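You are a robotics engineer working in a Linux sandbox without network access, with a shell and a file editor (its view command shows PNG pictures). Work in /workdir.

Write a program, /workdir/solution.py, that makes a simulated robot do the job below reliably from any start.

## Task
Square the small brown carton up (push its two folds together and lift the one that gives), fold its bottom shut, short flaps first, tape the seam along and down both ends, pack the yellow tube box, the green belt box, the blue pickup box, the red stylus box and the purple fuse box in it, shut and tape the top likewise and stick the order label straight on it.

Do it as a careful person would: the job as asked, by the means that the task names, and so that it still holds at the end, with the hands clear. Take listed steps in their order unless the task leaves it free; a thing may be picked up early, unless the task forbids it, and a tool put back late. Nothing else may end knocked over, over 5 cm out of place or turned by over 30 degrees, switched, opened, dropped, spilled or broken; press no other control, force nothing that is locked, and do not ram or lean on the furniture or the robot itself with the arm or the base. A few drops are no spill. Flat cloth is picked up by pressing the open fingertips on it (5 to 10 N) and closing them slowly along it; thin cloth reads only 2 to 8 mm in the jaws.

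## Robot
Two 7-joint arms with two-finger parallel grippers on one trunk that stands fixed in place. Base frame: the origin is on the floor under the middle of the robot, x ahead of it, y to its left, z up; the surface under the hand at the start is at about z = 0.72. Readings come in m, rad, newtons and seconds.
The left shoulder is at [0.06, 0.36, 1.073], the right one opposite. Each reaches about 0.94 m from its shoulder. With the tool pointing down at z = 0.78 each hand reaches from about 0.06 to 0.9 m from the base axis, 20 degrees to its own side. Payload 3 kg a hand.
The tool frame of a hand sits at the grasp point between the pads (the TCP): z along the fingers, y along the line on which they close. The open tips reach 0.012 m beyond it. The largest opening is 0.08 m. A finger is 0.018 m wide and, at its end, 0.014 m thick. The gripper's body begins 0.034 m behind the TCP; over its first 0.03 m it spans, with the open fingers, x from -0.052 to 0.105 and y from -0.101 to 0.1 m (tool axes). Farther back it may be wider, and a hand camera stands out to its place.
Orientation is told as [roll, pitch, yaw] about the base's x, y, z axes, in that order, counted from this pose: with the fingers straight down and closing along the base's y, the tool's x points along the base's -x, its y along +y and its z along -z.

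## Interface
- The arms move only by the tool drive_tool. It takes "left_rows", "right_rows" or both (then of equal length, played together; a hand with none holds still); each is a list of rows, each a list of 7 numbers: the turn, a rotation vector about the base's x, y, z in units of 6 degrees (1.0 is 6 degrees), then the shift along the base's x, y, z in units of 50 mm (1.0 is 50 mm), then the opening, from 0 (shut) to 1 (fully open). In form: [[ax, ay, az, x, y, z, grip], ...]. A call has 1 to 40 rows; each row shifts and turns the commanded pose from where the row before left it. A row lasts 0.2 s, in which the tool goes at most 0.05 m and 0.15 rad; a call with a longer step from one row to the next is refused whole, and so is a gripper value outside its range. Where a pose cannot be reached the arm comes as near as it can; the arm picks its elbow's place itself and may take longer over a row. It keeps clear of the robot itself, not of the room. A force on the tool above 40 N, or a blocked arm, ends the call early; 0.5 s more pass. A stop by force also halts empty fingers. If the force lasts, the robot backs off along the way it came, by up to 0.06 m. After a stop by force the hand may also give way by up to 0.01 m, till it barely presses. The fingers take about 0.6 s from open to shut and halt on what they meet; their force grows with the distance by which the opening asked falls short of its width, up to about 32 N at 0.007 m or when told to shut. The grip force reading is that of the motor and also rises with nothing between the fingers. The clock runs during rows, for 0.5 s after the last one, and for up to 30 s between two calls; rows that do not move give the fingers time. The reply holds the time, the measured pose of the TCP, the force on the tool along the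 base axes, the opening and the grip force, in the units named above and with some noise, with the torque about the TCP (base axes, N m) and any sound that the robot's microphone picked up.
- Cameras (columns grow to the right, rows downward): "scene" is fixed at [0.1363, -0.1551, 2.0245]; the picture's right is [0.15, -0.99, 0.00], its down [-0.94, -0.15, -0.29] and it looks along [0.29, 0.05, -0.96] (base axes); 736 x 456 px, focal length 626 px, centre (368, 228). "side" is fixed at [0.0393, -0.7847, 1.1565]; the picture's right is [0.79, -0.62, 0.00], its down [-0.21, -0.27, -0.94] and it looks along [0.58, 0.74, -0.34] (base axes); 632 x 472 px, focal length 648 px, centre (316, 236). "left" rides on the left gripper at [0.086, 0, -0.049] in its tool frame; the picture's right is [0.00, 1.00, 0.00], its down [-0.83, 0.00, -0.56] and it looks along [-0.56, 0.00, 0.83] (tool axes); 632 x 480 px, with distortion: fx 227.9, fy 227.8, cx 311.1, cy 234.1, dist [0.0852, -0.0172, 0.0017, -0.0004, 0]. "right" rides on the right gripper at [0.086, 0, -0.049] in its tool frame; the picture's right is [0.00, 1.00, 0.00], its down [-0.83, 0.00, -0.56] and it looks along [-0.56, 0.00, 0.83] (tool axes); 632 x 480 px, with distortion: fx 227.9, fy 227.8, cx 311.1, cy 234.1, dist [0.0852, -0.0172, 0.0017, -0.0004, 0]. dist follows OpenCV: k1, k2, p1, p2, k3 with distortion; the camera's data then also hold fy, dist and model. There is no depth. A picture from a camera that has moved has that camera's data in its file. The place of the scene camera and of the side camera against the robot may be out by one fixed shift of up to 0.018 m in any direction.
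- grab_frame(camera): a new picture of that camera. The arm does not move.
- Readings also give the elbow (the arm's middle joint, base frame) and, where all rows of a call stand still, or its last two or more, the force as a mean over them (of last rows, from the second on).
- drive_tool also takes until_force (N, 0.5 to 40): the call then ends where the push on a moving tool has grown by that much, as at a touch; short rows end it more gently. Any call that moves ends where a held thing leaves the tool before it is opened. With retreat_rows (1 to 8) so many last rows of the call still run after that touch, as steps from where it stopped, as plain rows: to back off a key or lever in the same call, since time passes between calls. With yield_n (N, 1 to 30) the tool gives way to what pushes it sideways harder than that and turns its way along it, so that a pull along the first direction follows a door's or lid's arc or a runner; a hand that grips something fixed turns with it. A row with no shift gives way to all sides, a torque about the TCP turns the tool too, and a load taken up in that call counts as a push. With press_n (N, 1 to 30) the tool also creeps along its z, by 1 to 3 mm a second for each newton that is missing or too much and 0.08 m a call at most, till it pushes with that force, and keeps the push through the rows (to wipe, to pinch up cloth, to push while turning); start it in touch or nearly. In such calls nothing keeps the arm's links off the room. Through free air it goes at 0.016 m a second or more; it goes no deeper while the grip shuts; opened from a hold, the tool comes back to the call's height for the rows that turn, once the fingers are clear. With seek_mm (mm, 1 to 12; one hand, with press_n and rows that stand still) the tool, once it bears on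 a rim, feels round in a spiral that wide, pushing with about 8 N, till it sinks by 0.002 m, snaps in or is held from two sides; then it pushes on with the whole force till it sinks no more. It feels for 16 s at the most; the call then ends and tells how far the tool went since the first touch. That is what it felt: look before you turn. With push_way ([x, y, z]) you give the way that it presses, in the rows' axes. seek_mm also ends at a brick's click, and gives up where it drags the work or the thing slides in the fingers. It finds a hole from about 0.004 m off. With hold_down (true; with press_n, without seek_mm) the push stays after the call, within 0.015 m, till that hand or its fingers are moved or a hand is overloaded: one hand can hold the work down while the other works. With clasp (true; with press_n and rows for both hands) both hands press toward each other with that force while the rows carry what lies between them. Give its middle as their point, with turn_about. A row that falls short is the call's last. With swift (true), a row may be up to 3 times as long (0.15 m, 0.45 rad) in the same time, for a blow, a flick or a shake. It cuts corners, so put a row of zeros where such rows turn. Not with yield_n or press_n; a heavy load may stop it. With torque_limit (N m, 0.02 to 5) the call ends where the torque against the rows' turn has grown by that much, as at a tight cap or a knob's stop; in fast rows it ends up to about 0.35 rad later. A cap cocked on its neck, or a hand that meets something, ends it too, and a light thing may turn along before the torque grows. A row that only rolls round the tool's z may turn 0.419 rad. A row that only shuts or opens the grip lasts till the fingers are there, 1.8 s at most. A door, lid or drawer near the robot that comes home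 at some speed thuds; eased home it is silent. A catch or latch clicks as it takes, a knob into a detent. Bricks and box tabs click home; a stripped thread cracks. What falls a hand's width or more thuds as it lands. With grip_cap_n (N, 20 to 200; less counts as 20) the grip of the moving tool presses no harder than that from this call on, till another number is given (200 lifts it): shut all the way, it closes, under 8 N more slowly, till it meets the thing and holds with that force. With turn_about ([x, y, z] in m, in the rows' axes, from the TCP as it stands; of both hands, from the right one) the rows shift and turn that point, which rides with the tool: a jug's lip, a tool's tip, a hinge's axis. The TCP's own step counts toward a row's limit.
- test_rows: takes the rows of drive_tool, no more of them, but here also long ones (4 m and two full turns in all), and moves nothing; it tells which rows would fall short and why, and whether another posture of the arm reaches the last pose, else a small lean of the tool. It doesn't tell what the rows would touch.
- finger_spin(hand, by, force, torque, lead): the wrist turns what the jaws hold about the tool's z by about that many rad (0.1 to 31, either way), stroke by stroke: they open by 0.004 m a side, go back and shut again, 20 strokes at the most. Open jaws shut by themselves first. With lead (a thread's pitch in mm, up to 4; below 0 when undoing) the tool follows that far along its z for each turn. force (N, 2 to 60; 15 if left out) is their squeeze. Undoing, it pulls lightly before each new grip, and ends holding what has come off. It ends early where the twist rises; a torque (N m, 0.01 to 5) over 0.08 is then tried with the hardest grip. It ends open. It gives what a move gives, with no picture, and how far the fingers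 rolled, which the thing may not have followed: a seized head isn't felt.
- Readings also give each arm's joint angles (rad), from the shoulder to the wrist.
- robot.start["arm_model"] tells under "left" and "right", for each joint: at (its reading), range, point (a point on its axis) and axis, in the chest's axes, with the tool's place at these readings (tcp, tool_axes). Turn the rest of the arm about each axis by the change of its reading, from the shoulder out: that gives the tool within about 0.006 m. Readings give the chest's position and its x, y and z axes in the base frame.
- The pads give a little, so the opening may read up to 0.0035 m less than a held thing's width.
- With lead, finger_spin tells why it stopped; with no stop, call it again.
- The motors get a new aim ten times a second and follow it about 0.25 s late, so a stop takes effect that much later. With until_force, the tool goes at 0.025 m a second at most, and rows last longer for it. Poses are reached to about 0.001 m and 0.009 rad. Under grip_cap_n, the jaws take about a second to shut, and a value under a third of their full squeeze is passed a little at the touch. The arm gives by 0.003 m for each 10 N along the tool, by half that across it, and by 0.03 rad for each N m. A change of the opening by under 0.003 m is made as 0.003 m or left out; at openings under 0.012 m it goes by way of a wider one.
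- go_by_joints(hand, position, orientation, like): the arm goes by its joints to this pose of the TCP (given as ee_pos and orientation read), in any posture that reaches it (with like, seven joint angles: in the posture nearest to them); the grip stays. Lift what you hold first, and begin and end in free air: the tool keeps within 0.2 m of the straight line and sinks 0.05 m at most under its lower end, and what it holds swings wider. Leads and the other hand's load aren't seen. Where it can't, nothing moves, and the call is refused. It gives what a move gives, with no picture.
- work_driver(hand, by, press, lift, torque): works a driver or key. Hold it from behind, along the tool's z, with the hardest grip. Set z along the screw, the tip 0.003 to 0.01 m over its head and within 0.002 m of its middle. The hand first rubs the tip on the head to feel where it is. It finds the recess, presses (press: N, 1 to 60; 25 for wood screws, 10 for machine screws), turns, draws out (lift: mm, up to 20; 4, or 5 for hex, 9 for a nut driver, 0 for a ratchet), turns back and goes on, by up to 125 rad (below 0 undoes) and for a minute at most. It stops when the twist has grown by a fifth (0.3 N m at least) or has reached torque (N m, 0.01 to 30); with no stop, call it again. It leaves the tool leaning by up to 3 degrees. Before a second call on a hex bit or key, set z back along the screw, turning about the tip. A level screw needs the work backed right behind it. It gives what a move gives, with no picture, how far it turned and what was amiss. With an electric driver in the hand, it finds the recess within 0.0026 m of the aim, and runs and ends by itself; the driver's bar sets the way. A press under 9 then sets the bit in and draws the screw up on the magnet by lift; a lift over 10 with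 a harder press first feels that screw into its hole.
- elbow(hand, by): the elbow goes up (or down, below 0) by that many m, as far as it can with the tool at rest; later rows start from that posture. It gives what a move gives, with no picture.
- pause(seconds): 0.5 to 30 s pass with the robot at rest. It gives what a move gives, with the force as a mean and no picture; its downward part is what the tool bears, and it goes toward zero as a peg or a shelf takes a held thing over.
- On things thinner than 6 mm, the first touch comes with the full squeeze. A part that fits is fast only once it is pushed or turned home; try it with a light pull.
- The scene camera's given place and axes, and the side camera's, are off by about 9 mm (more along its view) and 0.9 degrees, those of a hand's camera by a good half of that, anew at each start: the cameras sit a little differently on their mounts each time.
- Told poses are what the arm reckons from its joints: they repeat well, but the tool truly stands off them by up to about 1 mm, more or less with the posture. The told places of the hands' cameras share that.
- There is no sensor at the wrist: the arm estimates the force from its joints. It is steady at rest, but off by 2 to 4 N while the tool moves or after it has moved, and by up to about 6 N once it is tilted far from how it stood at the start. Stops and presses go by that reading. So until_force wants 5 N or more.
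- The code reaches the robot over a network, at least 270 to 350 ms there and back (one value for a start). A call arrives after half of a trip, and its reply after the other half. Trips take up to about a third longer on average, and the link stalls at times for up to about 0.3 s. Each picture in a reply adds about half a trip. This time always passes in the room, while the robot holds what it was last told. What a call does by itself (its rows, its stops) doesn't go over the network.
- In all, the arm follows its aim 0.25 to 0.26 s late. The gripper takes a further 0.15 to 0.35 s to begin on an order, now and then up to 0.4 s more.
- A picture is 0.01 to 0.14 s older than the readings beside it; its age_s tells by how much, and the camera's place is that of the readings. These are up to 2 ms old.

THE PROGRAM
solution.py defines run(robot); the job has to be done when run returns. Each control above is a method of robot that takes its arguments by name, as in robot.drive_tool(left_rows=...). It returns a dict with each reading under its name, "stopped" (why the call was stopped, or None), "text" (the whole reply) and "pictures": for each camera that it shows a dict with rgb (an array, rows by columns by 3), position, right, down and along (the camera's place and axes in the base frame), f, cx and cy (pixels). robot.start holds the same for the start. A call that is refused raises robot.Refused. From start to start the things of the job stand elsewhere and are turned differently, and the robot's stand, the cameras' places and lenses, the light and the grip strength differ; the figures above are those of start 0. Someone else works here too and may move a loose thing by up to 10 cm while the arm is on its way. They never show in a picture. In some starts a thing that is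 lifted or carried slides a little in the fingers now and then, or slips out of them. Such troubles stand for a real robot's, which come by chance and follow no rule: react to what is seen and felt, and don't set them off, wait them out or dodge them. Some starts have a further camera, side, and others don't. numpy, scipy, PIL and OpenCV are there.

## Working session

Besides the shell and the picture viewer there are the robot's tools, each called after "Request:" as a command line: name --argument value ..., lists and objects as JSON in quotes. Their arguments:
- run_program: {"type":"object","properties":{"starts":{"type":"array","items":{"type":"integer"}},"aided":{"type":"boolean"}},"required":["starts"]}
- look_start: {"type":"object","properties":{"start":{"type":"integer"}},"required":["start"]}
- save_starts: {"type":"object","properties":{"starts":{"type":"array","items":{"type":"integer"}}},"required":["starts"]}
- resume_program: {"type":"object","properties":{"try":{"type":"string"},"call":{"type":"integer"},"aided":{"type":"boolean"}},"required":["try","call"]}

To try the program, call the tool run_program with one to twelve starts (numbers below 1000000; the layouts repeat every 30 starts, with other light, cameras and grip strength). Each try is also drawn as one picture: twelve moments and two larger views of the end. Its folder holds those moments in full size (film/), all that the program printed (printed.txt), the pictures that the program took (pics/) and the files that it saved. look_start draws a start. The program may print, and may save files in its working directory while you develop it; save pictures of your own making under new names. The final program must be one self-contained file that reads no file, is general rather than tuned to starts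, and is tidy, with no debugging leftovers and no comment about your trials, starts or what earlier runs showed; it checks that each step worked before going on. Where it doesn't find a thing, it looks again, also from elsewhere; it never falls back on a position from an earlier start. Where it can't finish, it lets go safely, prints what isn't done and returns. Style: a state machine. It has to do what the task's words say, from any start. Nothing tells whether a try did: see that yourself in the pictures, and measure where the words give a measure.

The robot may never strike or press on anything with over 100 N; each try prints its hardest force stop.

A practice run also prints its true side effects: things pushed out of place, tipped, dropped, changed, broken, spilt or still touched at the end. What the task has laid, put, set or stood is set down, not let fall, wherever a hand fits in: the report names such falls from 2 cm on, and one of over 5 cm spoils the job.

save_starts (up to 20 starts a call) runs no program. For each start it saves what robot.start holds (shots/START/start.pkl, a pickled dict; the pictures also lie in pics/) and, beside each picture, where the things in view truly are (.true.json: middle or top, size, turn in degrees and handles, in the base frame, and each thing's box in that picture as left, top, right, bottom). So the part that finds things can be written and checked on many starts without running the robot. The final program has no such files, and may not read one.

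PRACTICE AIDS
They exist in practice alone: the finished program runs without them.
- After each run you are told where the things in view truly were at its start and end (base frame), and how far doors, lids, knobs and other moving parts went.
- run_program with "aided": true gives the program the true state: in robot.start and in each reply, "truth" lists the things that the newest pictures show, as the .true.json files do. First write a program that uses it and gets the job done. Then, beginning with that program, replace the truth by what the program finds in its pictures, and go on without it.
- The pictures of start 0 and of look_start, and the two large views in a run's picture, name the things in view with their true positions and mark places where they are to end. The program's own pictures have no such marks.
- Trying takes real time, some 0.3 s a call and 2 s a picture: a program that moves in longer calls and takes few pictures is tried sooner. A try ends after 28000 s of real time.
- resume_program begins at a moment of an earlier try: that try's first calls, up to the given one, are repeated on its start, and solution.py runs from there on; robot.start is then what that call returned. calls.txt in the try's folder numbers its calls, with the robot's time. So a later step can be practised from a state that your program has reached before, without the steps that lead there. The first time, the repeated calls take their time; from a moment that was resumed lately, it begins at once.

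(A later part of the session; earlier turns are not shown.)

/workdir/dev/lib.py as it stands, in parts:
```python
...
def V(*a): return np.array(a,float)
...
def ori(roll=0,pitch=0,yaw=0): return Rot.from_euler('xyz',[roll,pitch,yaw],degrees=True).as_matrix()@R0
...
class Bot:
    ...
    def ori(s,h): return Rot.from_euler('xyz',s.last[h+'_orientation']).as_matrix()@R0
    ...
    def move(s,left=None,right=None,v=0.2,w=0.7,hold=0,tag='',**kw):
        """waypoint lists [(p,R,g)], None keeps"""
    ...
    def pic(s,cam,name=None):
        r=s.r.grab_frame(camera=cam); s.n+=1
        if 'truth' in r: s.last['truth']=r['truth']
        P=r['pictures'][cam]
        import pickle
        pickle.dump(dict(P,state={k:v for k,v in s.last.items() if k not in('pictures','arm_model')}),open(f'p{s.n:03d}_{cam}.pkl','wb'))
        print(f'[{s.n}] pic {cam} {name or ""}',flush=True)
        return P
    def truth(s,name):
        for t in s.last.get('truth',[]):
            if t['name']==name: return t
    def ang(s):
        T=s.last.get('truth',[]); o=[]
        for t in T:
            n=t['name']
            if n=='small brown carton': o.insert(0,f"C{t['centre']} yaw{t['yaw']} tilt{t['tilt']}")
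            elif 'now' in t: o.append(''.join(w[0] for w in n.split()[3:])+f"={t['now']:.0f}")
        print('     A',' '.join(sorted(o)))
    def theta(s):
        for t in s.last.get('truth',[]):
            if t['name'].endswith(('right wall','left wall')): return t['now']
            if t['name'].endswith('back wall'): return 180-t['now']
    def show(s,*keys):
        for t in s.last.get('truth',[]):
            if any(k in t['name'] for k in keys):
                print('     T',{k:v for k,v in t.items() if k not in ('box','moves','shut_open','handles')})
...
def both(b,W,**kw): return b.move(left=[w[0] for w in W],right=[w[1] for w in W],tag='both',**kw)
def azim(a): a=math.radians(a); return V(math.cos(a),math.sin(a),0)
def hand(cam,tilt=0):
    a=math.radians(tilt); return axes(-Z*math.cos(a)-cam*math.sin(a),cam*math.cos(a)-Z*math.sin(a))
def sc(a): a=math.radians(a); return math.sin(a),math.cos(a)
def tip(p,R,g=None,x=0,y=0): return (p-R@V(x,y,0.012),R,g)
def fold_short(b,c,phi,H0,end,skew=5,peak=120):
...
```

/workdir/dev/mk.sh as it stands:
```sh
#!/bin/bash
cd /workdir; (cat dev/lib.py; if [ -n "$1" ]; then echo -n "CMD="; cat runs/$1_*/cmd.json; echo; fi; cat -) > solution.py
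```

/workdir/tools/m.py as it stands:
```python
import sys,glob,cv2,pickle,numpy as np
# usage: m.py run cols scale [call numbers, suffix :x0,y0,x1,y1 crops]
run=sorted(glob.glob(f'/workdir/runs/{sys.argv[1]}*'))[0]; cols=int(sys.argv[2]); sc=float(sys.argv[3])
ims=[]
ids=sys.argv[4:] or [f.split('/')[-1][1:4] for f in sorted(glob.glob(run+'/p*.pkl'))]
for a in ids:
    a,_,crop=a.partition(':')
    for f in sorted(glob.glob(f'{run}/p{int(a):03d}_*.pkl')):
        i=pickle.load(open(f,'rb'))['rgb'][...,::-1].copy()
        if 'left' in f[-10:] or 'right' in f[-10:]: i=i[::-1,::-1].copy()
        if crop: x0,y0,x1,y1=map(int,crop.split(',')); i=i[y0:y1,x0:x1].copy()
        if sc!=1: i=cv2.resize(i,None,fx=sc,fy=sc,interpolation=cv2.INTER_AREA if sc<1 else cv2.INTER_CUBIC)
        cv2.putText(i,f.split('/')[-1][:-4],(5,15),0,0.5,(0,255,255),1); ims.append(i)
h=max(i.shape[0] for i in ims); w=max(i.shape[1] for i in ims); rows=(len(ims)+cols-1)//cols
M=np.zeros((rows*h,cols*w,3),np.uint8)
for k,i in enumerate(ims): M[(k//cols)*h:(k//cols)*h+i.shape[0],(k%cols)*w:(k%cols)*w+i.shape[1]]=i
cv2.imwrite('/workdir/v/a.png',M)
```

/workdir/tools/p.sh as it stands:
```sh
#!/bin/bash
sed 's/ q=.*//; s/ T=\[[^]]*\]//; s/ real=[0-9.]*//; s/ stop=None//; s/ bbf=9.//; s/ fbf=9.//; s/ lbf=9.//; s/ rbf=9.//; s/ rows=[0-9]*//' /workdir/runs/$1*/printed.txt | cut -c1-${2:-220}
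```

View /workdir/v/a.png

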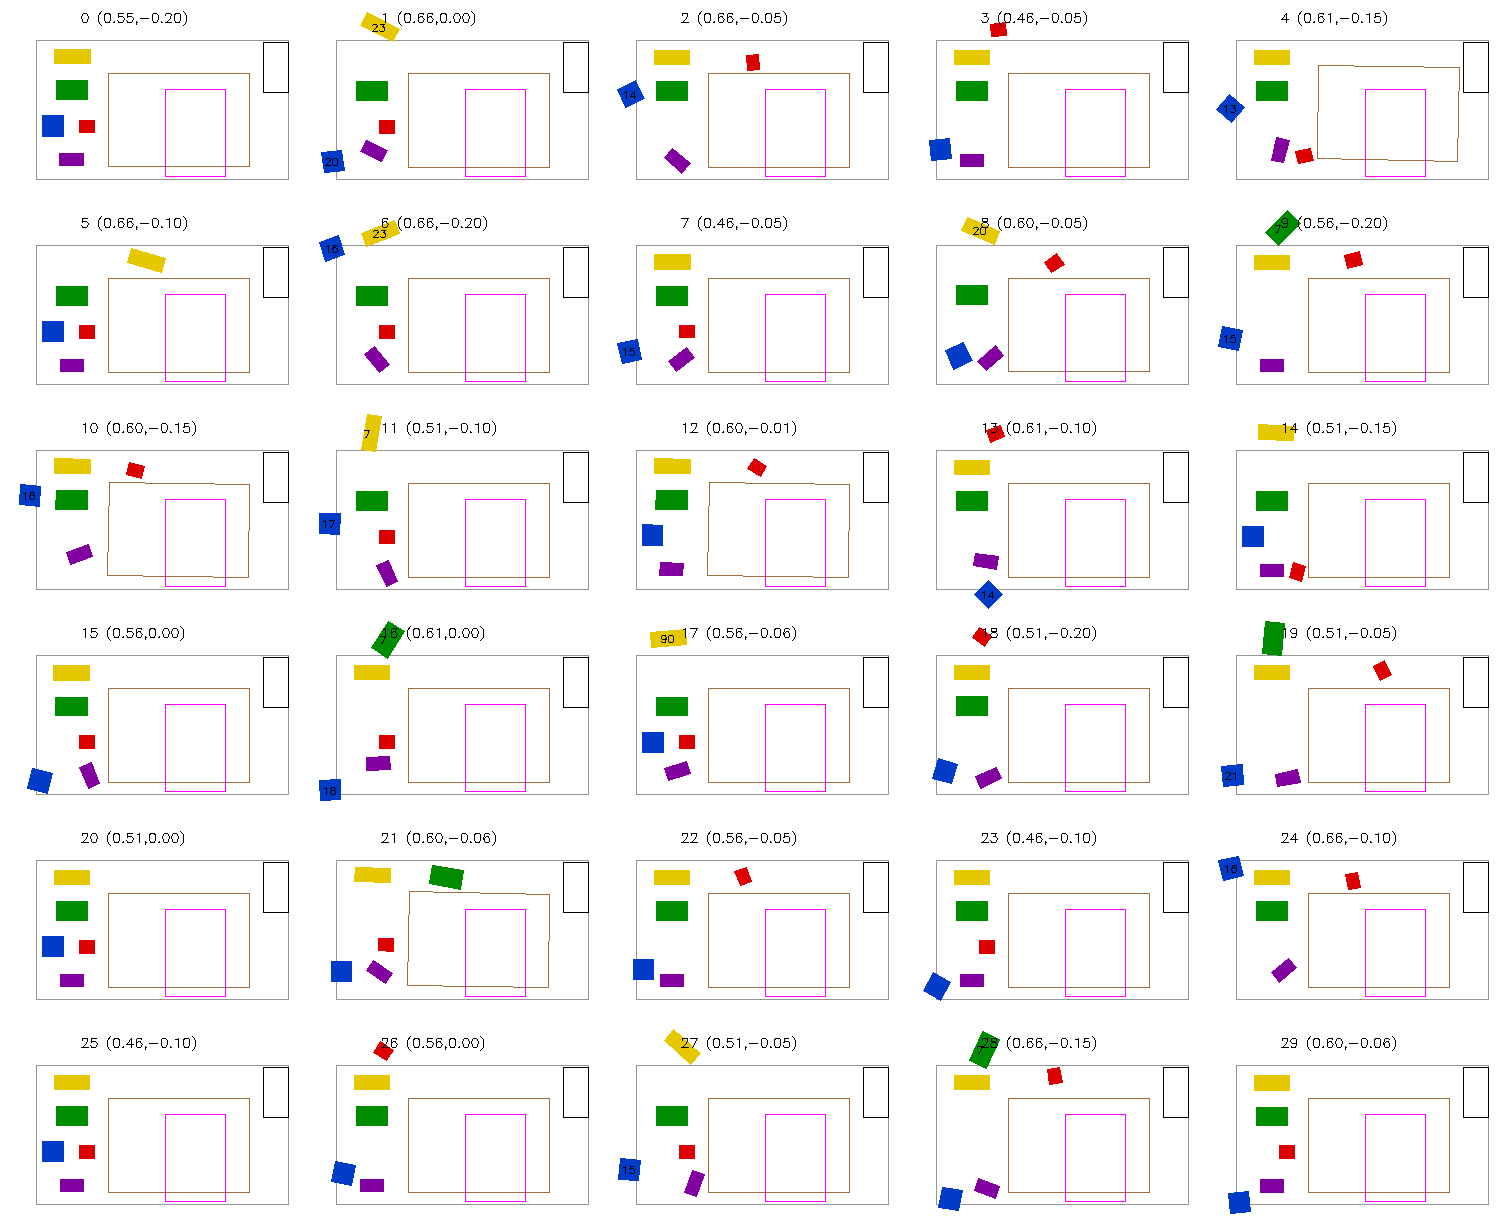

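```bash
cd /workdir; cat >> dev/lib.py <<'E'
def upright(b):
    T=b.truth('small brown carton'); phi=(T['yaw']+90)%180; sk=90-b.theta()
    I=b.truth('small brown carton inside'); t=azim(phi+90); L=azim(phi)
    f=V(*T['centre']); side=np.sign((V(*I['top'])-f)@L)
    c=f+side*0.069*L+side*t*0.069*math.tan(math.radians(sk))*(1 if T['centre'][2]<0.8 else -1); c[2]=0
    print('     pose',np.round(c,4),phi,sk); return c,phi
def spread(b,c,phi,peak=145):
    L=azim(phi); t=np.cross(Z,L)
    def W(be,gap=0,up=0):
        out=[]; s,k=sc(be); th=np.interp(be,[10,70],[25,10]); r=np.interp(be,[0,45],[0.053,0.045])
        for side in (1,-1):
            n=side*L; P=c+Z*(0.818+up)+n*0.069+r*(n*s+Z*k)+(0.002+gap)*(Z*s-n*k)+t*0.02
            out.append(tip(P,hand(n,th),0,x=0.009 if be<90+th else -0.009))
        return out
    both(b,[W(0,-0.06,0.1),W(0,0.016,0.05),W(0,0.016)],v=[0.2,0.2,0.1],hold=1); b.ang()
    both(b,[W(a) for a in (0,15,30,45,60,80,99,101,120,135,peak)],v=0.09,hold=3); b.pic('side'); b.ang()
    both(b,[W(120),W(101),W(99,0.01),W(99,0.04),W(99,0.04,0.1)],v=0.15); b.pic('side'); b.ang()
def sweep(c,phi,H0,side,a,s,tilt=35,r=0.056,gap=0):
    L=azim(phi); t=np.cross(Z,L); n=side*L; sn,k=sc(a); d=Z*k-n*sn; m=n*k+Z*sn; H=c+Z*H0+n*0.069+t*s; R=hand(n,tilt)
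    if a<-tilt: return (H+0.068*d+0.002*m+gap*n-R@V(-0.009,0,0.012-(0.068-r)),R,0)
    return tip(H+r*d+(0.002+gap)*m,R,0,x=-0.009 if a<90-tilt else 0.009)
def close_long(b,c,phi,H0,a0):
    L=azim(phi); t=np.cross(Z,L); C=c+Z*H0
    R=hand(L,12); P=C+0.028*L-Z*0.004
    S=lambda side,a,s,**k: sweep(c,phi,H0,side,a,s,**k)
    p=S(-1,a0,0.06,gap=0.012)
    b.move(left=[tip(P+Z*0.1,R,1),tip(P+Z*0.035,R),tip(P+Z*0.001,R,x=0.009)],right=[(p[0]-L*0.03+Z*0.1,p[1],0),(p[0]-L*0.015+Z*0.04,),p],v=[0.2,0.15,0.08],hold=1,tag='both'); b.pic('side'); b.ang()
    for A in ((-100,-85,-70),(-55,-36,-20),(0,15),(30,45),(60,)):
        b.move(right=[S(-1,a,np.interp(a,[-70,45],[0.06,-0.08]),tilt=np.interp(a,[0,45],[35,42])) for a in A],v=0.1,tag='both'); b.ang()
    b.move(left=[tip(P+Z*0.04+L*0.005,R,1),tip(P+Z*0.1+L*0.06,R,1)],tag='both'); b.ang()
    p=S(1,a0,0.075,gap=0.012)
    b.move(right=[S(-1,75,-0.08,tilt=30),S(-1,88,-0.08,tilt=12),S(-1,90,-0.08,tilt=12,gap=-0.004)],left=[(p[0]+L*0.03+Z*0.1,p[1],0),(p[0]+L*0.015+Z*0.04,),(p[0]+L*0.01+Z*0.03,)],v=[0.1,0.1,0.03],hold=1,tag='both'); b.ang()
    R2=hand(t,10); H=C+0.069*L+t*0.078
    def arc2(a):
        s,k=sc(a); return tip(H-L*0.069*s+Z*(0.069*k+0.002*s),R2,0,x=0.009)
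    b.move(left=[p]+[S(1,a,0.075) for a in (-100,-85,-70,-55,-36,-20)],v=0.1,tag='both'); b.ang()
    b.move(left=[S(1,0,0.075,tilt=30),S(1,15,0.075,tilt=25)],v=0.1,tag='both'); b.ang()
    s,k=sc(32); Rm=Slerp([0,1],Rot.from_matrix([hand(L,25),R2]))(0.65).as_matrix()
    b.move(left=[tip(H+0.061*(Z*k-L*s)+0.012*(L*k+Z*s),Rm,0),arc2(55)],v=0.1,tag='both'); b.pic('side'); b.ang()
    b.move(left=[arc2(a) for a in (70,80,90)],v=0.08,tag='both'); b.ang()
    b.move(left=(b.p['left']-Z*0.004,),v=0.03,hold=2,tag='both'); b.ang()
    b.move(right=[(b.p['right']+Z*0.03-L*0.01,),(b.p['right']+Z*0.1-L*0.15,)],tag='both'); b.pic('side'); b.ang()
SLOT={'yellow tube box':(-0.036,0.027,-0.008,0),'green belt box':(-0.036,-0.021,-0.008,0),'blue pickup box':(0.036,0.02,0.004,0),'red stylus box':(-0.018,-0.021,0,0.022),'purple fuse box':(0.036,-0.028,0.008,0)}
def pack(b,c,phi,name,T):
    L=azim(phi); t=np.cross(Z,L); s,l,off,base=SLOT[name]; sz=T['size']; R=ori(yaw=T['yaw']); Rp=hand(t*-np.sign(s))
    P=V(*T['centre']); P[2]+=sz[2]/2+0.012-0.010; P+=R[:,0]*abs(off)
    zt=max(0.787,0.738+base+sz[2]+0.003); Q=c+t*s+L*l; g=(sz[1]+0.016)/0.08
    b.move(left=[(V(P[0],P[1],0.96),R,g),(P+Z*0.02,),(P,)],v=[0.25,0.2,0.05],tag='')
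    b.move(left=(None,None,0),hold=4,grip_cap_n=20,tag='left')
    b.move(left=[(V(P[0],P[1],0.93),),(Q+Z*0.93,Rp),(Q+Z*(zt+0.014),),(Q+Z*zt,)],v=[0.2,0.25,0.15,0.04],hold=1,tag='left'); b.ang()
    b.move(left=(None,None,(b.last['left_gripper_width']+0.008)/0.08),hold=2,tag='left')
    b.move(left=(Q+Z*0.93,),tag=''); b.pic('left'); b.show(name)
E
dev/mk.sh 040 <<'E'
def run(robot):
    b=Bot(robot); b.pic('scene'); c,phi=upright(b)
    TT={n:b.truth(n) for n in SLOT}; print({n:T is None for n,T in TT.items()})
    for n,v in {'yellow tube box':(0.679,0.102,0.747,0.085,0.034,0.034),'green belt box':(0.599,0.103,0.741,0.075,0.045,0.022),'blue pickup box':(0.514,0.148,0.747,0.048,0.048,0.034),'red stylus box':(0.513,0.068,0.743,0.036,0.03,0.026),'purple fuse box':(0.434,0.104,0.741,0.055,0.03,0.022)}.items(): TT[n]=dict(centre=v[:3],size=v[3:],yaw=-90)
    b.move(left=[(b.p['left']+V(0,0.1,0.02),ori(yaw=-90),0)],tag='')
    spread(b,c,phi)
    b.move(right=[(V(0.5,-0.5,1.05),ori())],tag=''); b.pic('scene'); c,phi=upright(b)
    for n in SLOT: pack(b,c,phi,n,TT[n])
    b.move(left=[(b.p['left']+V(0,0.1,0.05),ori(yaw=-90),0)],grip_cap_n=200,tag=''); b.pic('scene'); c,phi=upright(b)
    fold_short(b,c,phi,0.814,-1,skew=0); fold_short(b,c,phi,0.814,1,skew=0); b.pic('side'); c,phi=upright(b)
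    close_long(b,c,phi,0.818,-100); upright(b)
E
```

```text
(no output)
```

Request:
resume_program --try "runs/040_start0" --call 103 --aided true

```text
start 0: the program ran to its end; ended at 402 s after 63 calls; force stops 0; side effects: sc carton back top is still touched; sc carton front top is still touched; picture: runs/041_start0/film.png
truly, at the start (base frame, m): small brown carton middle [0.528, -0.084, 0.732], turned -90.0 degrees; yellow tube box middle [0.679, 0.102, 0.747], turned -90.0 degrees; small brown carton inside top [0.491, -0.084, 0.801], turned -90.0 degrees; green belt box middle [0.599, 0.103, 0.741], turned -90.0 degrees; blue pickup box middle [0.514, 0.148, 0.747], turned -90.0 degrees; red stylus box middle [0.513, 0.068, 0.743], turned -90.0 degrees; purple fuse box middle [0.434, 0.104, 0.741], turned -90.0 degrees; order label middle [0.614, -0.41, 0.805], turned -90.0 degrees; small brown carton back wall middle [0.527, -0.219, 0.74], turned to 178.0 degrees (shut 90.0, open 0.0); small brown carton back top flap middle [0.604, -0.22, 0.74], turned to 0.0 degrees (shut 90.0, open 0.0); small brown carton right wall middle [0.527, -0.252, 0.734], turned to 2.0 degrees (shut 90.0, open 0.0); small brown carton right top flap middle [0.6, -0.252, 0.734], turned to -0.0 degrees (shut 90.0, open 0.0); packing job board middle [0.552, -0.202, 0.725], turned -90.0 degrees; small brown carton back bottom flap middle [0.449, -0.219, 0.74], turned to 0.0 degrees (shut 90.0, open 0.0); small brown carton right bottom flap middle [0.453, -0.251, 0.734], turned to -0.0 degrees (shut 90.0, open 0.0); label feeder middle [0.652, -0.41, 0.767], turned -90.0 degrees
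truly, at the end (base frame, m): small brown carton middle [0.553, -0.24, 0.775], turned -152.0 degrees; yellow tube box middle [0.545, -0.141, 0.754], turned 28.0 degrees; small brown carton inside top [0.52, -0.179, 0.738], turned -152.0 degrees; green belt box middle [0.56, -0.179, 0.748], turned 29.0 degrees; blue pickup box middle [0.471, -0.188, 0.754], turned -150.0 degrees; red stylus box middle [0.537, -0.2, 0.769], turned 30.0 degrees; purple fuse box middle [0.492, -0.225, 0.748], turned -153.0 degrees; order label middle [0.614, -0.41, 0.805], turned -90.0 degrees; small brown carton right top flap middle [0.458, -0.21, 0.814], turned to 90.0 degrees (shut 90.0, open 0.0); small brown carton right wall middle [0.428, -0.228, 0.775], turned to 87.5 degrees (shut 90.0, open 0.0); small brown carton back top flap middle [0.499, -0.151, 0.818], turned to 90.3 degrees (shut 90.0, open 0.0); small brown carton front top flap middle [0.541, -0.218, 0.841], turned to 47.2 degrees (shut 90.0, open 0.0); small brown carton right bottom flap middle [0.458, -0.21, 0.735], turned to 89.7 degrees (shut 90.0, open 0.0); small brown carton back wall middle [0.483, -0.12, 0.775], turned to 92.5 degrees (shut 90.0, open 0.0); small brown carton back bottom flap middle [0.499, -0.151, 0.732], turned to 90.0 degrees (shut 90.0, open 0.0); small brown carton front bottom flap middle [0.537, -0.209, 0.732], turned to 90.0 degrees (shut 90.0, open 0.0)
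truly, parts that move: small brown carton back wall turns from 90 (shut) to 0 (open) degrees: 178 at the start, 92.5 to 178 on the way, 92.5 at the end; small brown carton back top flap turns from 90 (shut) to 0 (open) degrees: 0 at the start, -143.5 to 90.3 on the way, 90.3 at the end; small brown carton right wall turns from 90 (shut) to 0 (open) degrees: 2 at the start, 2 to 87.5 on the way, 87.5 at the end; small brown carton right top flap turns from 90 (shut) to 0 (open) degrees: -0 at the start, -0 to 121.7 on the way, 90 at the end; small brown carton back bottom flap turns from 90 (shut) to 0 (open) degrees: 0 at the start, 0 to 90.3 on the way, 90 at the end; small brown carton right bottom flap turns from 90 (shut) to 0 (open) degrees: -0 at the start, -0 to 90 on the way, 89.7 at the end; small brown carton front bottom flap turns from 90 (shut) to 0 (open) degrees: 90.3 at the start, 90 to 90.3 on the way, 90 at the end; small brown carton left bottom flap turns from 90 (shut) to 0 (open) degrees: 90 at the start, 89.7 to 90 on the way, 89.7 at the end
88
[56] both left rows=9 real=25.7 t=391.5 stop=None 
     l p=[0.4135, -0.0996, 0.8738] e=[-2.3 -0.8 -0.8] er=[ 0.1  0.2 -0.2] F=[0.6, 1.9, -3.2] T=[-0.19, 0.15, 0.06] w=0.0 gf=25.1
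     r p=[0.5969, -0.1638, 0.8343] e=[2.7 2.1 4.7] er=[0. 0. 0.] F=[-1.6, 0.2, 11.0] T=[-0.33, -0.02, 0.12] w=0.0 gf=25.0
     A C[0.547, -0.235, 0.777] yaw-156.0 tilt90 btf=-24 bw=92 ftf=90 lbf=90 ltf=90 lw=88 rtf=90
[57] both left rows=3 real=16.0 t=393.0 stop=None 
     l p=[0.4225, -0.1324, 0.8783] e=[-2.3 -0.2 -1.4] er=[-0.3  0.3 -0.1] F=[0.3, 3.1, -1.4] T=[-0.03, 0.2, 0.06] w=0.0 gf=25.1
     r p=[0.5968, -0.1651, 0.834] e=[2.6 0.8 4.4] er=[-0.1  0.  -0.1] F=[-3.6, -3.1, 10.0] T=[-0.24, -0.08, 0.13] w=0.0 gf=24.9
     A C[0.55, -0.239, 0.776] yaw-154.0 tilt90 btf=4 bw=92 ftf=90 lbf=90 ltf=90 lw=88 rtf=90
[58] both left rows=12 real=36.2 t=396.2 stop=None 
     l p=[0.4403, -0.1875, 0.8714] e=[-2.9 -1.  -1.2] er=[0.2 0.1 0.1] F=[-1.3, 2.2, 0.6] T=[-0.03, 0.23, 0.19] w=0.0 gf=24.9
     r p=[0.597, -0.1652, 0.8337] e=[2.8 0.7 4.1] er=[-0.1 -0.  -0.1] F=[-1.5, -2.9, 9.3] T=[-0.26, -0.05, 0.15] w=0.0 gf=24.8
[59] pic side 
     A C[0.552, -0.24, 0.775] yaw-152.0 tilt90 btf=54 ftf=90 lbf=90 ltf=90 lw=88 rtf=90 rw=88
[60] both left rows=4 real=18.9 t=398.4 stop=None 
     l p=[0.4459, -0.1993, 0.8344] e=[-0.5 -0.7  1. ] er=[-0.2 -0.1 -0. ] F=[3.1, 0.7, 4.6] T=[-0.16, 0.2, 0.25] w=0.0 gf=24.9
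     r p=[0.5971, -0.1649, 0.8338] e=[2.9 1.  4.2] er=[-0.1 -0.  -0.1] F=[-1.2, -2.6, 9.4] T=[-0.28, -0.08, 0.1] w=0.0 gf=25.5
     A C[0.553, -0.24, 0.775] yaw-152.0 tilt90 btf=89 ftf=90 lbf=90 ltf=90 lw=88 rbf=90 rtf=90 rw=88
[61] both left rows=3 real=16.0 t=399.8 stop=None 
     l p=[0.4462, -0.1993, 0.8331] e=[-0.2 -0.7  3.7] er=[-0.1 -0.1 -0.1] F=[1.23, 3.15, 10.42] T=[-0.06, 0.3, 0.19] w=0.0 gf=25.2
     r p=[0.5971, -0.1648, 0.8338] e=[2.9 1.1 4.2] er=[-0.1 -0.  -0.1] F=[-0.99, -3.11, 9.0] T=[-0.28, -0.08, 0.13] w=0.0 gf=25.1
     A C[0.553, -0.24, 0.775] yaw-152.0 tilt90 btf=90 ftf=90 lbf=90 ltf=90 lw=88 rbf=90 rtf=90 rw=88
[62] both right rows=5 real=18.6 t=401.6 stop=None 
     l p=[0.4463, -0.1994, 0.8332] e=[-0.1 -0.8  3.8] er=[-0.2 -0.1 -0.1] F=[0.3, 4.1, 11.1] T=[-0.21, 0.22, 0.17] w=0.0 gf=24.6
     r p=[0.6343, -0.309, 0.9301] e=[1.2 1.8 0.5] er=[0.2 0.2 0. ] F=[0.9, -0.3, -0.3] T=[-0.06, 0.14, 0.11] w=0.0 gf=25.6
[63] pic side 
     A C[0.553, -0.24, 0.775] yaw-152.0 tilt90 bbf=90 btf=90 bw=92 fbf=90 ftf=47 rbf=90 rtf=90 rw=88
     pose [ 0.5179 -0.1805  0.    ] 118.0 2.5
```

```bash
cd /workdir; tools/p.sh 041 170 | sed 's/ er=\[[^]]*\]//; s/ tilt90//; s/ [blr]w=[0-9]*//g' | grep -v '^\[.*t=[0-9.]* $' | grep -v '\] pic'; python3 tools/m.py 041 4 0.55
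```

```text
     pose [ 0.5175 -0.1714  0.    ] 103.0 2.5
{'yellow tube box': False, 'green belt box': True, 'blue pickup box': False, 'red stylus box': False, 'purple fuse box': False}
     l p=[0.5354, 0.003, 0.9944] e=[-0.9 -0.5 -0.6] F=[0.0, 0.1, -0.8] w=0.0 gf=22.6
     l p=[0.4869, -0.1294, 0.884] e=[-0.4 -0.1 -1.7] F=[0.3, 0.1, 0.9] w=0.0 gf=22.0
     r p=[0.5095, -0.2217, 0.885] e=[ 0.7  0.9 -0.7] F=[-0.7, 2.1, -0.2] w=0.0 gf=25.2
     A C[0.536, -0.238, 0.775] yaw-167.0 btf=0 ftf=-0 ltf=0 rtf=0
     l p=[0.4737, -0.0705, 0.7938] e=[-0.2  0.8  1.3] F=[0.47, 1.61, 5.29] w=0.0 gf=22.5
     r p=[0.5237, -0.2811, 0.7942] e=[ 1.5 -0.5  1.7] F=[-0.22, -1.63, 4.18] w=0.0 gf=24.8
     A C[0.536, -0.238, 0.775] yaw-167.0 btf=-144 ftf=-143
     l p=[0.4715, -0.0654, 0.9647] e=[-1.1  0.2 -1.1] F=[0.6, 0.5, -0.5] w=0.0 gf=22.8
     r p=[0.5248, -0.2863, 0.9657] e=[ 1.3 -0.  -0.1] F=[0.2, 0.9, -1.2] w=0.0 gf=25.0
     A C[0.535, -0.239, 0.775] yaw-167.0 btf=-78 ftf=-78 ltf=0 rtf=0
     r p=[0.5006, -0.4991, 1.0496] e=[ 0.6  0.9 -0.4] F=[0.8, 1.4, -0.6] w=0.0 gf=24.8
     pose [ 0.5165 -0.1724  0.    ] 103.0 2.5
     l p=[0.6783, 0.1101, 0.7651] e=[-0.7  0.1 -0.9] F=[1.2, 0.1, -0.3] w=0.0497 gf=0.0
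     l p=[0.6783, 0.1102, 0.765] e=[-0.7  0.2 -1. ] F=[0.94, 0.31, -0.37] w=0.0328 gf=18.1
     l p=[0.5447, -0.1382, 0.7857] e=[-0.8 -0.2 -1.3] F=[0.5, 0.0, -0.5] w=0.0328 gf=18.4
     A C[0.535, -0.238, 0.776] yaw-167.0 btf=-89 ltf=0
     l p=[0.5447, -0.1384, 0.7863] e=[-0.8 -0.4 -0.7] F=[1.12, -0.5, 1.24] w=0.0407 gf=0.1
     l p=[0.5445, -0.138, 0.9292] e=[-1.   0.  -0.8] F=[-1.1, 0.3, -1.1] w=0.0407 gf=0.0
     T {'name': 'yellow tube box', 'centre': [0.552, -0.135, 0.754], 'size': [0.085, 0.034, 0.034], 'yaw': 13.0, 'tilt': 0, 'foot_top_z': [0.737, 0.771]}
     l p=[0.5974, 0.111, 0.753] e=[-1.6  0.  -1. ] F=[0.4, 0.5, 0.1] w=0.0607 gf=0.1
     l p=[0.5973, 0.1112, 0.7531] e=[-1.7  0.2 -0.9] F=[0.47, 0.55, 0.01] w=0.0434 gf=17.9
     l p=[0.5558, -0.1856, 0.7952] e=[-0.5 -0.8  8.2] F=[-3.7, 7.3, 15.7] w=0.0432 gf=16.7
     A C[0.536, -0.237, 0.775] yaw-167.0 tilt87 ftf=-77 ltf=0
     l p=[0.5564, -0.1859, 0.7947] e=[ 0.1 -1.1  7.7] F=[-0.4, 1.28, 0.7] w=0.0513 gf=0.2
     l p=[0.5553, -0.185, 0.9296] e=[-1.  -0.2 -0.4] F=[-0.5, 0.8, -0.8] w=0.0513 gf=0.1
     T {'name': 'green belt box', 'centre': [0.564, -0.185, 0.748], 'size': [0.075, 0.045, 0.022], 'yaw': 13.0, 'tilt': 0, 'foot_top_z': [0.737, 0.759]}
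     l p=[0.5117, 0.1516, 0.7645] e=[-2.3 -0.4 -1.5] F=[0.1, 0.6, 0.9] w=0.0644 gf=0.1
     l p=[0.5117, 0.1516, 0.7649] e=[-2.3 -0.4 -1.1] F=[0.28, 0.8, 1.25] w=0.0464 gf=17.4
     l p=[0.4754, -0.1623, 0.7875] e=[-1.6 -1.2  0.5] F=[-0.4, -1.3, 2.9] w=0.0464 gf=17.2
     A C[0.535, -0.241, 0.775] yaw-169.0 btf=-87 rtf=0
     l p=[0.4752, -0.162, 0.7876] e=[-1.8 -0.9  0.6] F=[-0.12, -1.71, 3.86] w=0.0543 gf=0.1
     l p=[0.4745, -0.1615, 0.9301] e=[-2.5 -0.4  0.1] F=[0.0, -0.2, -0.8] w=0.0543 gf=0.0
     T {'name': 'blue pickup box', 'centre': [0.471, -0.161, 0.754], 'size': [0.048, 0.048, 0.034], 'yaw': -168.0, 'tilt': 0, 'foot_top_z': [0.737, 0.771]}
     l p=[0.5107, 0.067, 0.7571] e=[-2.3 -1.  -0.9] F=[0.5, 0.5, 0.3] w=0.0459 gf=0.0
     l p=[0.5105, 0.0675, 0.7573] e=[-2.5 -0.5 -0.7] F=[0.61, 0.21, 0.06] w=0.0289 gf=16.9
     l p=[0.5367, -0.1902, 0.7891] e=[-2.1 -1.3  0.1] F=[-0.3, -0.1, 1.2] w=0.0289 gf=17.1
     A C[0.531, -0.236, 0.775] yaw-170.0 ftf=-86
     l p=[0.5368, -0.1898, 0.7886] e=[-2.  -0.9 -0.4] F=[-0.29, 1.27, 1.38] w=0.0367 gf=0.1
     l p=[0.5368, -0.1897, 0.929] e=[-2.  -0.8 -1. ] F=[0.9, -0.6, -0.7] w=0.0368 gf=0.0
     T {'name': 'red stylus box', 'centre': [0.53, -0.193, 0.769], 'size': [0.036, 0.03, 0.026], 'yaw': 12.0, 'tilt': 6, 'foot_top_z': [0.755, 0.784]}
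     l p=[0.4316, 0.1108, 0.7527] e=[-2.4 -1.2 -1.3] F=[0.1, 0.6, 0.7] w=0.0458 gf=0.0
     l p=[0.4316, 0.1108, 0.7527] e=[-2.4 -1.2 -1.3] F=[-0.01, 0.68, 0.57] w=0.0289 gf=16.6
     l p=[0.4868, -0.2148, 0.798] e=[-1. -7. 11.] F=[-2.8, 0.6, 20.8] w=0.0289 gf=16.9
     A C[0.533, -0.241, 0.774] yaw-170.0 tilt84 ftf=-77 rtf=0
     l p=[0.4871, -0.2141, 0.799] e=[-0.7 -6.3 12. ] F=[0.28, 0.25, 0.54] w=0.0367 gf=0.0
     l p=[0.4854, -0.2091, 0.929] e=[-2.4 -1.3 -1. ] F=[0.4, 1.1, 0.2] w=0.0368 gf=0.0
     T {'name': 'purple fuse box', 'centre': [0.48, -0.216, 0.748], 'size': [0.055, 0.03, 0.022], 'yaw': -167.0, 'tilt': 0, 'foot_top_z': [0.737, 0.759]}
     l p=[0.4852, -0.1093, 0.9795] e=[-2.6 -1.5 -0.5] F=[0.2, -0.8, -0.1] w=0.0 gf=25.6
     pose [ 0.5144 -0.1788  0.    ] 104.0 2.5
     l p=[0.5501, -0.1432, 0.8035] e=[-2.7 -2.3 -0.2] F=[-1.24, -1.74, 2.34] w=0.0 gf=24.9
     A C[0.535, -0.244, 0.775] yaw-166.0 btf=-78 ltf=119
     l p=[0.5485, -0.1427, 0.9246] e=[-1.9 -1.3 -1.1] F=[0.0, 0.3, 1.0] w=0.0 gf=25.2
     A C[0.535, -0.244, 0.775] yaw-166.0 btf=-78 ftf=-77 ltf=63 rtf=0
     l p=[0.461, -0.1653, 0.8044] e=[-1.7 -2.   0.7] F=[0.24, 1.65, 5.26] w=0.0 gf=25.1
     A C[0.536, -0.246, 0.775] yaw-165.0 btf=-78 ltf=74 rtf=122
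     l p=[0.4628, -0.1642, 0.9242] e=[-2.2 -1.5 -1.5] F=[-0.2, 1.1, 0.1] w=0.0 gf=24.5
     A C[0.536, -0.246, 0.775] yaw-165.0 btf=-78 ftf=-77 ltf=62 rtf=64
     pose [ 0.5152 -0.1801  0.    ] 105.0 2.5
     l p=[0.5068, -0.1598, 0.8282] e=[-2.8 -0.6 -0.4] F=[-0.6, 1.5, 2.3] w=0.08 gf=0.0
     r p=[0.4983, -0.3441, 0.7989] e=[ 0.9  1.3 -0.2] F=[-0.2, 0.4, -1.1] w=0.0 gf=24.7
     A C[0.536, -0.246, 0.775] yaw-165.0 btf=-78 ftf=-77 ltf=91 rtf=91
     l p=[0.5069, -0.1599, 0.8284] e=[-2.7 -0.7 -0.2] F=[-0.1, 0.9, 2.0] w=0.08 gf=0.0
     r p=[0.4947, -0.3298, 0.8339] e=[ 0.9  2.  -0.3] F=[1.5, 2.3, -1.3] w=0.0 gf=24.9
     A C[0.536, -0.246, 0.775] yaw-165.0 btf=-78 ftf=-70 ltf=91 rtf=91
     l p=[0.5074, -0.1595, 0.8284] e=[-2.2 -0.3 -0.2] F=[-0.2, 1.9, 2.4] w=0.0798 gf=0.0
     r p=[0.5445, -0.2791, 0.8742] e=[ 1.4  1.5 -0.4] F=[-0.2, -0.2, -1.9] w=0.0 gf=25.7
     A C[0.538, -0.245, 0.777] yaw-164.0 tilt91 btf=-78 ftf=-23 ltf=92 rtf=92
     l p=[0.5074, -0.1602, 0.8289] e=[-2.2 -1.   0.3] F=[2.2, 0.3, 2.4] w=0.08 gf=0.0
     r p=[0.5768, -0.236, 0.8764] e=[ 1.2  1.3 -0.3] F=[-0.8, -0.7, -1.8] w=0.0 gf=25.5
     A C[0.539, -0.245, 0.776] yaw-164.0 btf=-78 ftf=15 ltf=91 rtf=92
     l p=[0.5071, -0.1599, 0.8287] e=[-2.5 -0.7  0.1] F=[1.0, 0.5, 3.6] w=0.08 gf=0.0
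     r p=[0.6055, -0.202, 0.8621] e=[1.2 1.4 0.2] F=[-0.9, 0.7, 1.1] w=0.0 gf=24.6
     A C[0.54, -0.244, 0.775] yaw-164.0 btf=-78 ftf=44 ltf=91 rtf=91
     l p=[0.506, -0.1596, 0.8279] e=[-3.6 -0.4 -0.7] F=[-0.9, 2.1, 3.1] w=0.08 gf=0.1
     r p=[0.6001, -0.1822, 0.8627] e=[ 1.7 -0.7  0. ] F=[2.6, -0.1, 0.7] w=0.0 gf=24.6
     A C[0.543, -0.234, 0.775] yaw-159.0 btf=-78 ftf=49 ltf=92 rtf=92
     l p=[0.4895, -0.0933, 0.9249] e=[-2.3 -0.6 -0.8] F=[0.4, -0.3, -0.8] w=0.08 gf=0.0
     r p=[0.5995, -0.1807, 0.8628] e=[1.1 0.8 0.1] F=[0.4, 1.1, 1.8] w=0.0 gf=24.8
     A C[0.543, -0.233, 0.775] yaw-159.0 btf=-78 ftf=49 ltf=88
     l p=[0.3984, -0.0407, 0.8281] e=[-1.7 -0.5 -1. ] F=[0.4, -0.7, -0.1] w=0.0 gf=24.9
     r p=[0.5956, -0.1635, 0.8337] e=[1.4 2.4 4.1] F=[-3.1, 0.8, 10.1] w=0.0 gf=25.2
     A C[0.544, -0.232, 0.775] yaw-159.0 btf=-78 ftf=90 ltf=90
     l p=[0.4135, -0.0996, 0.8738] e=[-2.3 -0.8 -0.8] F=[0.6, 1.9, -3.2] w=0.0 gf=25.1
     r p=[0.5969, -0.1638, 0.8343] e=[2.7 2.1 4.7] F=[-1.6, 0.2, 11.0] w=0.0 gf=25.0
     A C[0.547, -0.235, 0.777] yaw-156.0 btf=-24 ftf=90 ltf=90 rtf=90
     l p=[0.4225, -0.1324, 0.8783] e=[-2.3 -0.2 -1.4] F=[0.3, 3.1, -1.4] w=0.0 gf=25.1
     r p=[0.5968, -0.1651, 0.834] e=[2.6 0.8 4.4] F=[-3.6, -3.1, 10.0] w=0.0 gf=24.9
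     A C[0.55, -0.239, 0.776] yaw-154.0 btf=4 ftf=90 ltf=90 rtf=90
     l p=[0.4403, -0.1875, 0.8714] e=[-2.9 -1.  -1.2] F=[-1.3, 2.2, 0.6] w=0.0 gf=24.9
     r p=[0.597, -0.1652, 0.8337] e=[2.8 0.7 4.1] F=[-1.5, -2.9, 9.3] w=0.0 gf=24.8
     A C[0.552, -0.24, 0.775] yaw-152.0 btf=54 ftf=90 ltf=90 rtf=90
     l p=[0.4459, -0.1993, 0.8344] e=[-0.5 -0.7  1. ] F=[3.1, 0.7, 4.6] w=0.0 gf=24.9
     r p=[0.5971, -0.1649, 0.8338] e=[2.9 1.  4.2] F=[-1.2, -2.6, 9.4] w=0.0 gf=25.5
     A C[0.553, -0.24, 0.775] yaw-152.0 btf=89 ftf=90 ltf=90 rtf=90
     l p=[0.4462, -0.1993, 0.8331] e=[-0.2 -0.7  3.7] F=[1.23, 3.15, 10.42] w=0.0 gf=25.2
     r p=[0.5971, -0.1648, 0.8338] e=[2.9 1.1 4.2] F=[-0.99, -3.11, 9.0] w=0.0 gf=25.1
     A C[0.553, -0.24, 0.775] yaw-152.0 btf=90 ftf=90 ltf=90 rtf=90
     l p=[0.4463, -0.1994, 0.8332] e=[-0.1 -0.8  3.8] F=[0.3, 4.1, 11.1] w=0.0 gf=24.6
     r p=[0.6343, -0.309, 0.9301] e=[1.2 1.8 0.5] F=[0.9, -0.3, -0.3] w=0.0 gf=25.6
     A C[0.553, -0.24, 0.775] yaw-152.0 btf=90 ftf=47 rtf=90
     pose [ 0.5179 -0.1805  0.    ] 118.0 2.5
```

View /workdir/v/a.png

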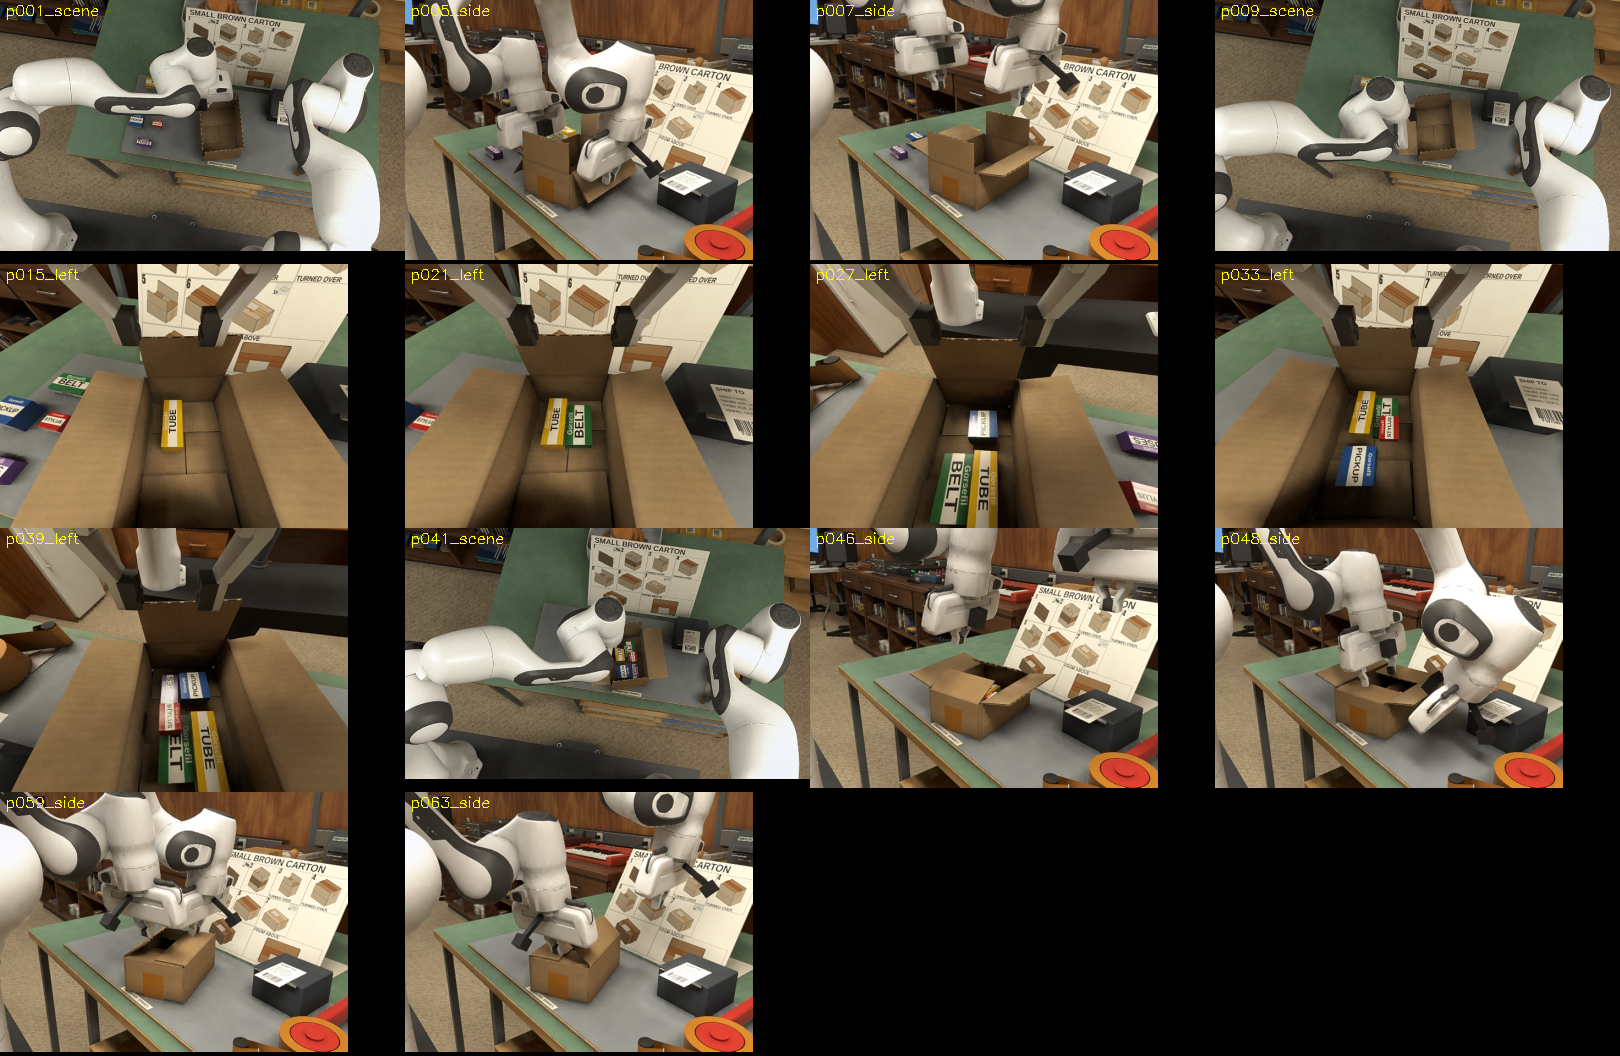

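```bash
cd /workdir; grep -A2 -E '^\[(12|18|19|24|30|36|37)\]' runs/041_start0/printed.txt | cut -c1-200 | grep -v '^--'; cat dev/body.py | head -30; ls runs/041_start0/film
```

```text
[12] left left rows=26 real=41.3 t=278.4 stop=None 
     l p=[0.5447, -0.1382, 0.7857] e=[-0.8 -0.2 -1.3] er=[ 0.2 -0.1 -0.4] F=[0.5, 0.0, -0.5] T=[0.19, -0.1, 0.16] w=0.0328 gf=18.4
     A C[0.535, -0.238, 0.776] yaw-167.0 tilt90 bbf=90 btf=-89 bw=92 fbf=90 lbf=90 ltf=0 lw=88 rbf=90 rw=88
[18] left left rows=26 real=40.7 t=296.0 stop=None 
     l p=[0.5558, -0.1856, 0.7952] e=[-0.5 -0.8  8.2] er=[-1.  -0.8 -0.5] F=[-3.7, 7.3, 15.7] T=[-0.33, -0.12, 0.23] w=0.0432 gf=16.7
     A C[0.536, -0.237, 0.775] yaw-167.0 tilt87 bbf=90 bw=92 fbf=90 ftf=-77 lbf=90 ltf=0 lw=88
[19] left left rows=3 real=21.9 t=298.4 stop=None 
     l p=[0.5564, -0.1859, 0.7947] e=[ 0.1 -1.1  7.7] er=[-1.3 -0.8 -0.3] F=[-0.4, 1.28, 0.7] T=[-0.09, -0.03, 0.13] w=0.0513 gf=0.2
[20]  left rows=4 real=8.0 t=300.0 stop=None 
[24] left left rows=23 real=37.4 t=313.4 stop=None 
     l p=[0.4754, -0.1623, 0.7875] e=[-1.6 -1.2  0.5] er=[ 0.2  0.2 -0. ] F=[-0.4, -1.3, 2.9] T=[0.23, -0.11, 0.31] w=0.0464 gf=17.2
     A C[0.535, -0.241, 0.775] yaw-169.0 tilt90 bbf=90 btf=-87 bw=92 fbf=90 rbf=90 rtf=0 rw=88
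[30] left left rows=26 real=35.9 t=330.6 stop=None 
     l p=[0.5367, -0.1902, 0.7891] e=[-2.1 -1.3  0.1] er=[-0.1 -0.1  0. ] F=[-0.3, -0.1, 1.2] T=[-0.21, -0.13, 0.07] w=0.0289 gf=17.1
     A C[0.531, -0.236, 0.775] yaw-170.0 tilt90 bbf=90 bw=92 fbf=90 ftf=-86 lbf=90 lw=88 rbf=90
[36] left left rows=23 real=37.1 t=347.7 stop=None 
     l p=[0.4868, -0.2148, 0.798] e=[-1. -7. 11.] er=[-2.  -0.3 -0.1] F=[-2.8, 0.6, 20.8] T=[-0.83, -0.17, 0.16] w=0.0289 gf=16.9
     A C[0.533, -0.241, 0.774] yaw-170.0 tilt84 bbf=90 bw=92 fbf=90 ftf=-77 rbf=90 rtf=0 rw=88
[37] left left rows=3 real=25.7 t=351.0 stop=None 
     l p=[0.4871, -0.2141, 0.799] e=[-0.7 -6.3 12. ] er=[-2.3 -0.5 -0. ] F=[0.28, 0.25, 0.54] T=[0.02, -0.09, 0.14] w=0.0367 gf=0.0
[38]  left rows=4 real=8.2 t=352.6 stop=None 
from kin import *
import itertools
def boxpts(c,h,R=np.eye(3),n=0.012):
    g=[np.linspace(-a,a,max(2,int(2*a/n)+1)) for a in h]; P=np.array(list(itertools.product(*g)))
    e=(np.abs(np.abs(P)-h)<1e-9).sum(1); return P[e>=1]@R.T+c, e[e>=1]
def cyl(c,a,r,L,n=0.012):
    a=unit(a); u=unit(np.cross(a,[0.3,0.5,0.8])); v=np.cross(a,u)
    return np.array([c+a*s+r*(u*math.cos(t)+v*math.sin(t)) for s in np.linspace(-L/2,L/2,max(2,int(L/n)+1)) for t in np.linspace(0,6.283,int(6.283*r/n)+1)])
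CR=np.column_stack([-CAM_D,Y,CAM_A]); 
PARTS={'body':(V(0,0,-0.05),V(0.021,0.101,0.016),np.eye(3)),'body2':(V(0,0,-0.084),V(0.029,0.102,0.018),np.eye(3)),'grip':(V(0,0,-0.122),V(0.04,0.088,0.017),np.eye(3)),'block':(V(-0.041,0,-0.062),V(0.011,0.02,0.024),np.eye(3)),
 'cam':(CAM_P-CAM_A*0.013,V(0.012,0.014,0.012),CR),'stalk':(V(0.06,0,-0.085),V(0.04,0.005,0.005),rot(Y,-38))}
HAND={k:boxpts(*v) for k,v in PARTS.items()}
def parts(h,p,R,g,q=None,edges=False):
    o={k:(P[e>=2] if edges else P)@R.T+p for k,(P,e) in HAND.items()}
    o['fing']=np.vstack([boxpts(V(0,s*(0.04*g+0.007),-0.011),V(0.009,0.007,0.023))[0] for s in(1,-1)])@R.T+p
    o['l7']=cyl(V(0,0,-0.128),Z,0.044,0.055,0.02 if edges else 0.012)@R.T+p
    o['l6']=cyl(V(0,0,-0.21),Z,0.046,0.11,0.03 if edges else 0.012)@R.T+p
    if q is not None:
        _,_,P,A=ARM[h].fk(q); c=P[5]+A[5]*np.dot(p-P[5],A[5])
        o['j6']=cyl(c,A[5],0.055,0.12,0.03 if edges else 0.015)
        o['l5']=cyl(c-A[4]*0.17*np.sign(np.dot(A[4],c-P[3])),A[4],0.06,0.34,0.03)
    return o
def sdbox(P,c,h,R=np.eye(3)):
    d=np.abs((P-c)@R)-h; return np.linalg.norm(np.maximum(d,0),axis=1)+np.minimum(d.max(1),0)

def world(B):
    B=V(B[0],B[1],0); I=np.eye(3)
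    return {'board':(B+V(0,0,0.72),V(0.165,0.39,0.01),I),'table':(B+V(0.2,0,0.70),V(0.41,0.6,0.02),I),
      'feeder':(B+V(0.101,-0.208,0.7675),V(0.059,0.06,0.0375),I),'label':(B+V(0.063,-0.208,0.805),V(0.045,0.03,0.001),I),
      'boxesL':(B+V(0,0.33,0.75),V(0.17,0.085,0.02),I),'boxesB':(B+V(0.16,0.1,0.75),V(0.06,0.24,0.02),I),
00_192s.png
01_215s.png
02_227s.png
03_247s.png
04_247s.png
05_266s.png
06_280s.png
07_313s.png
08_331s.png
09_356s.png
10_375s.png
11_402s.png
```

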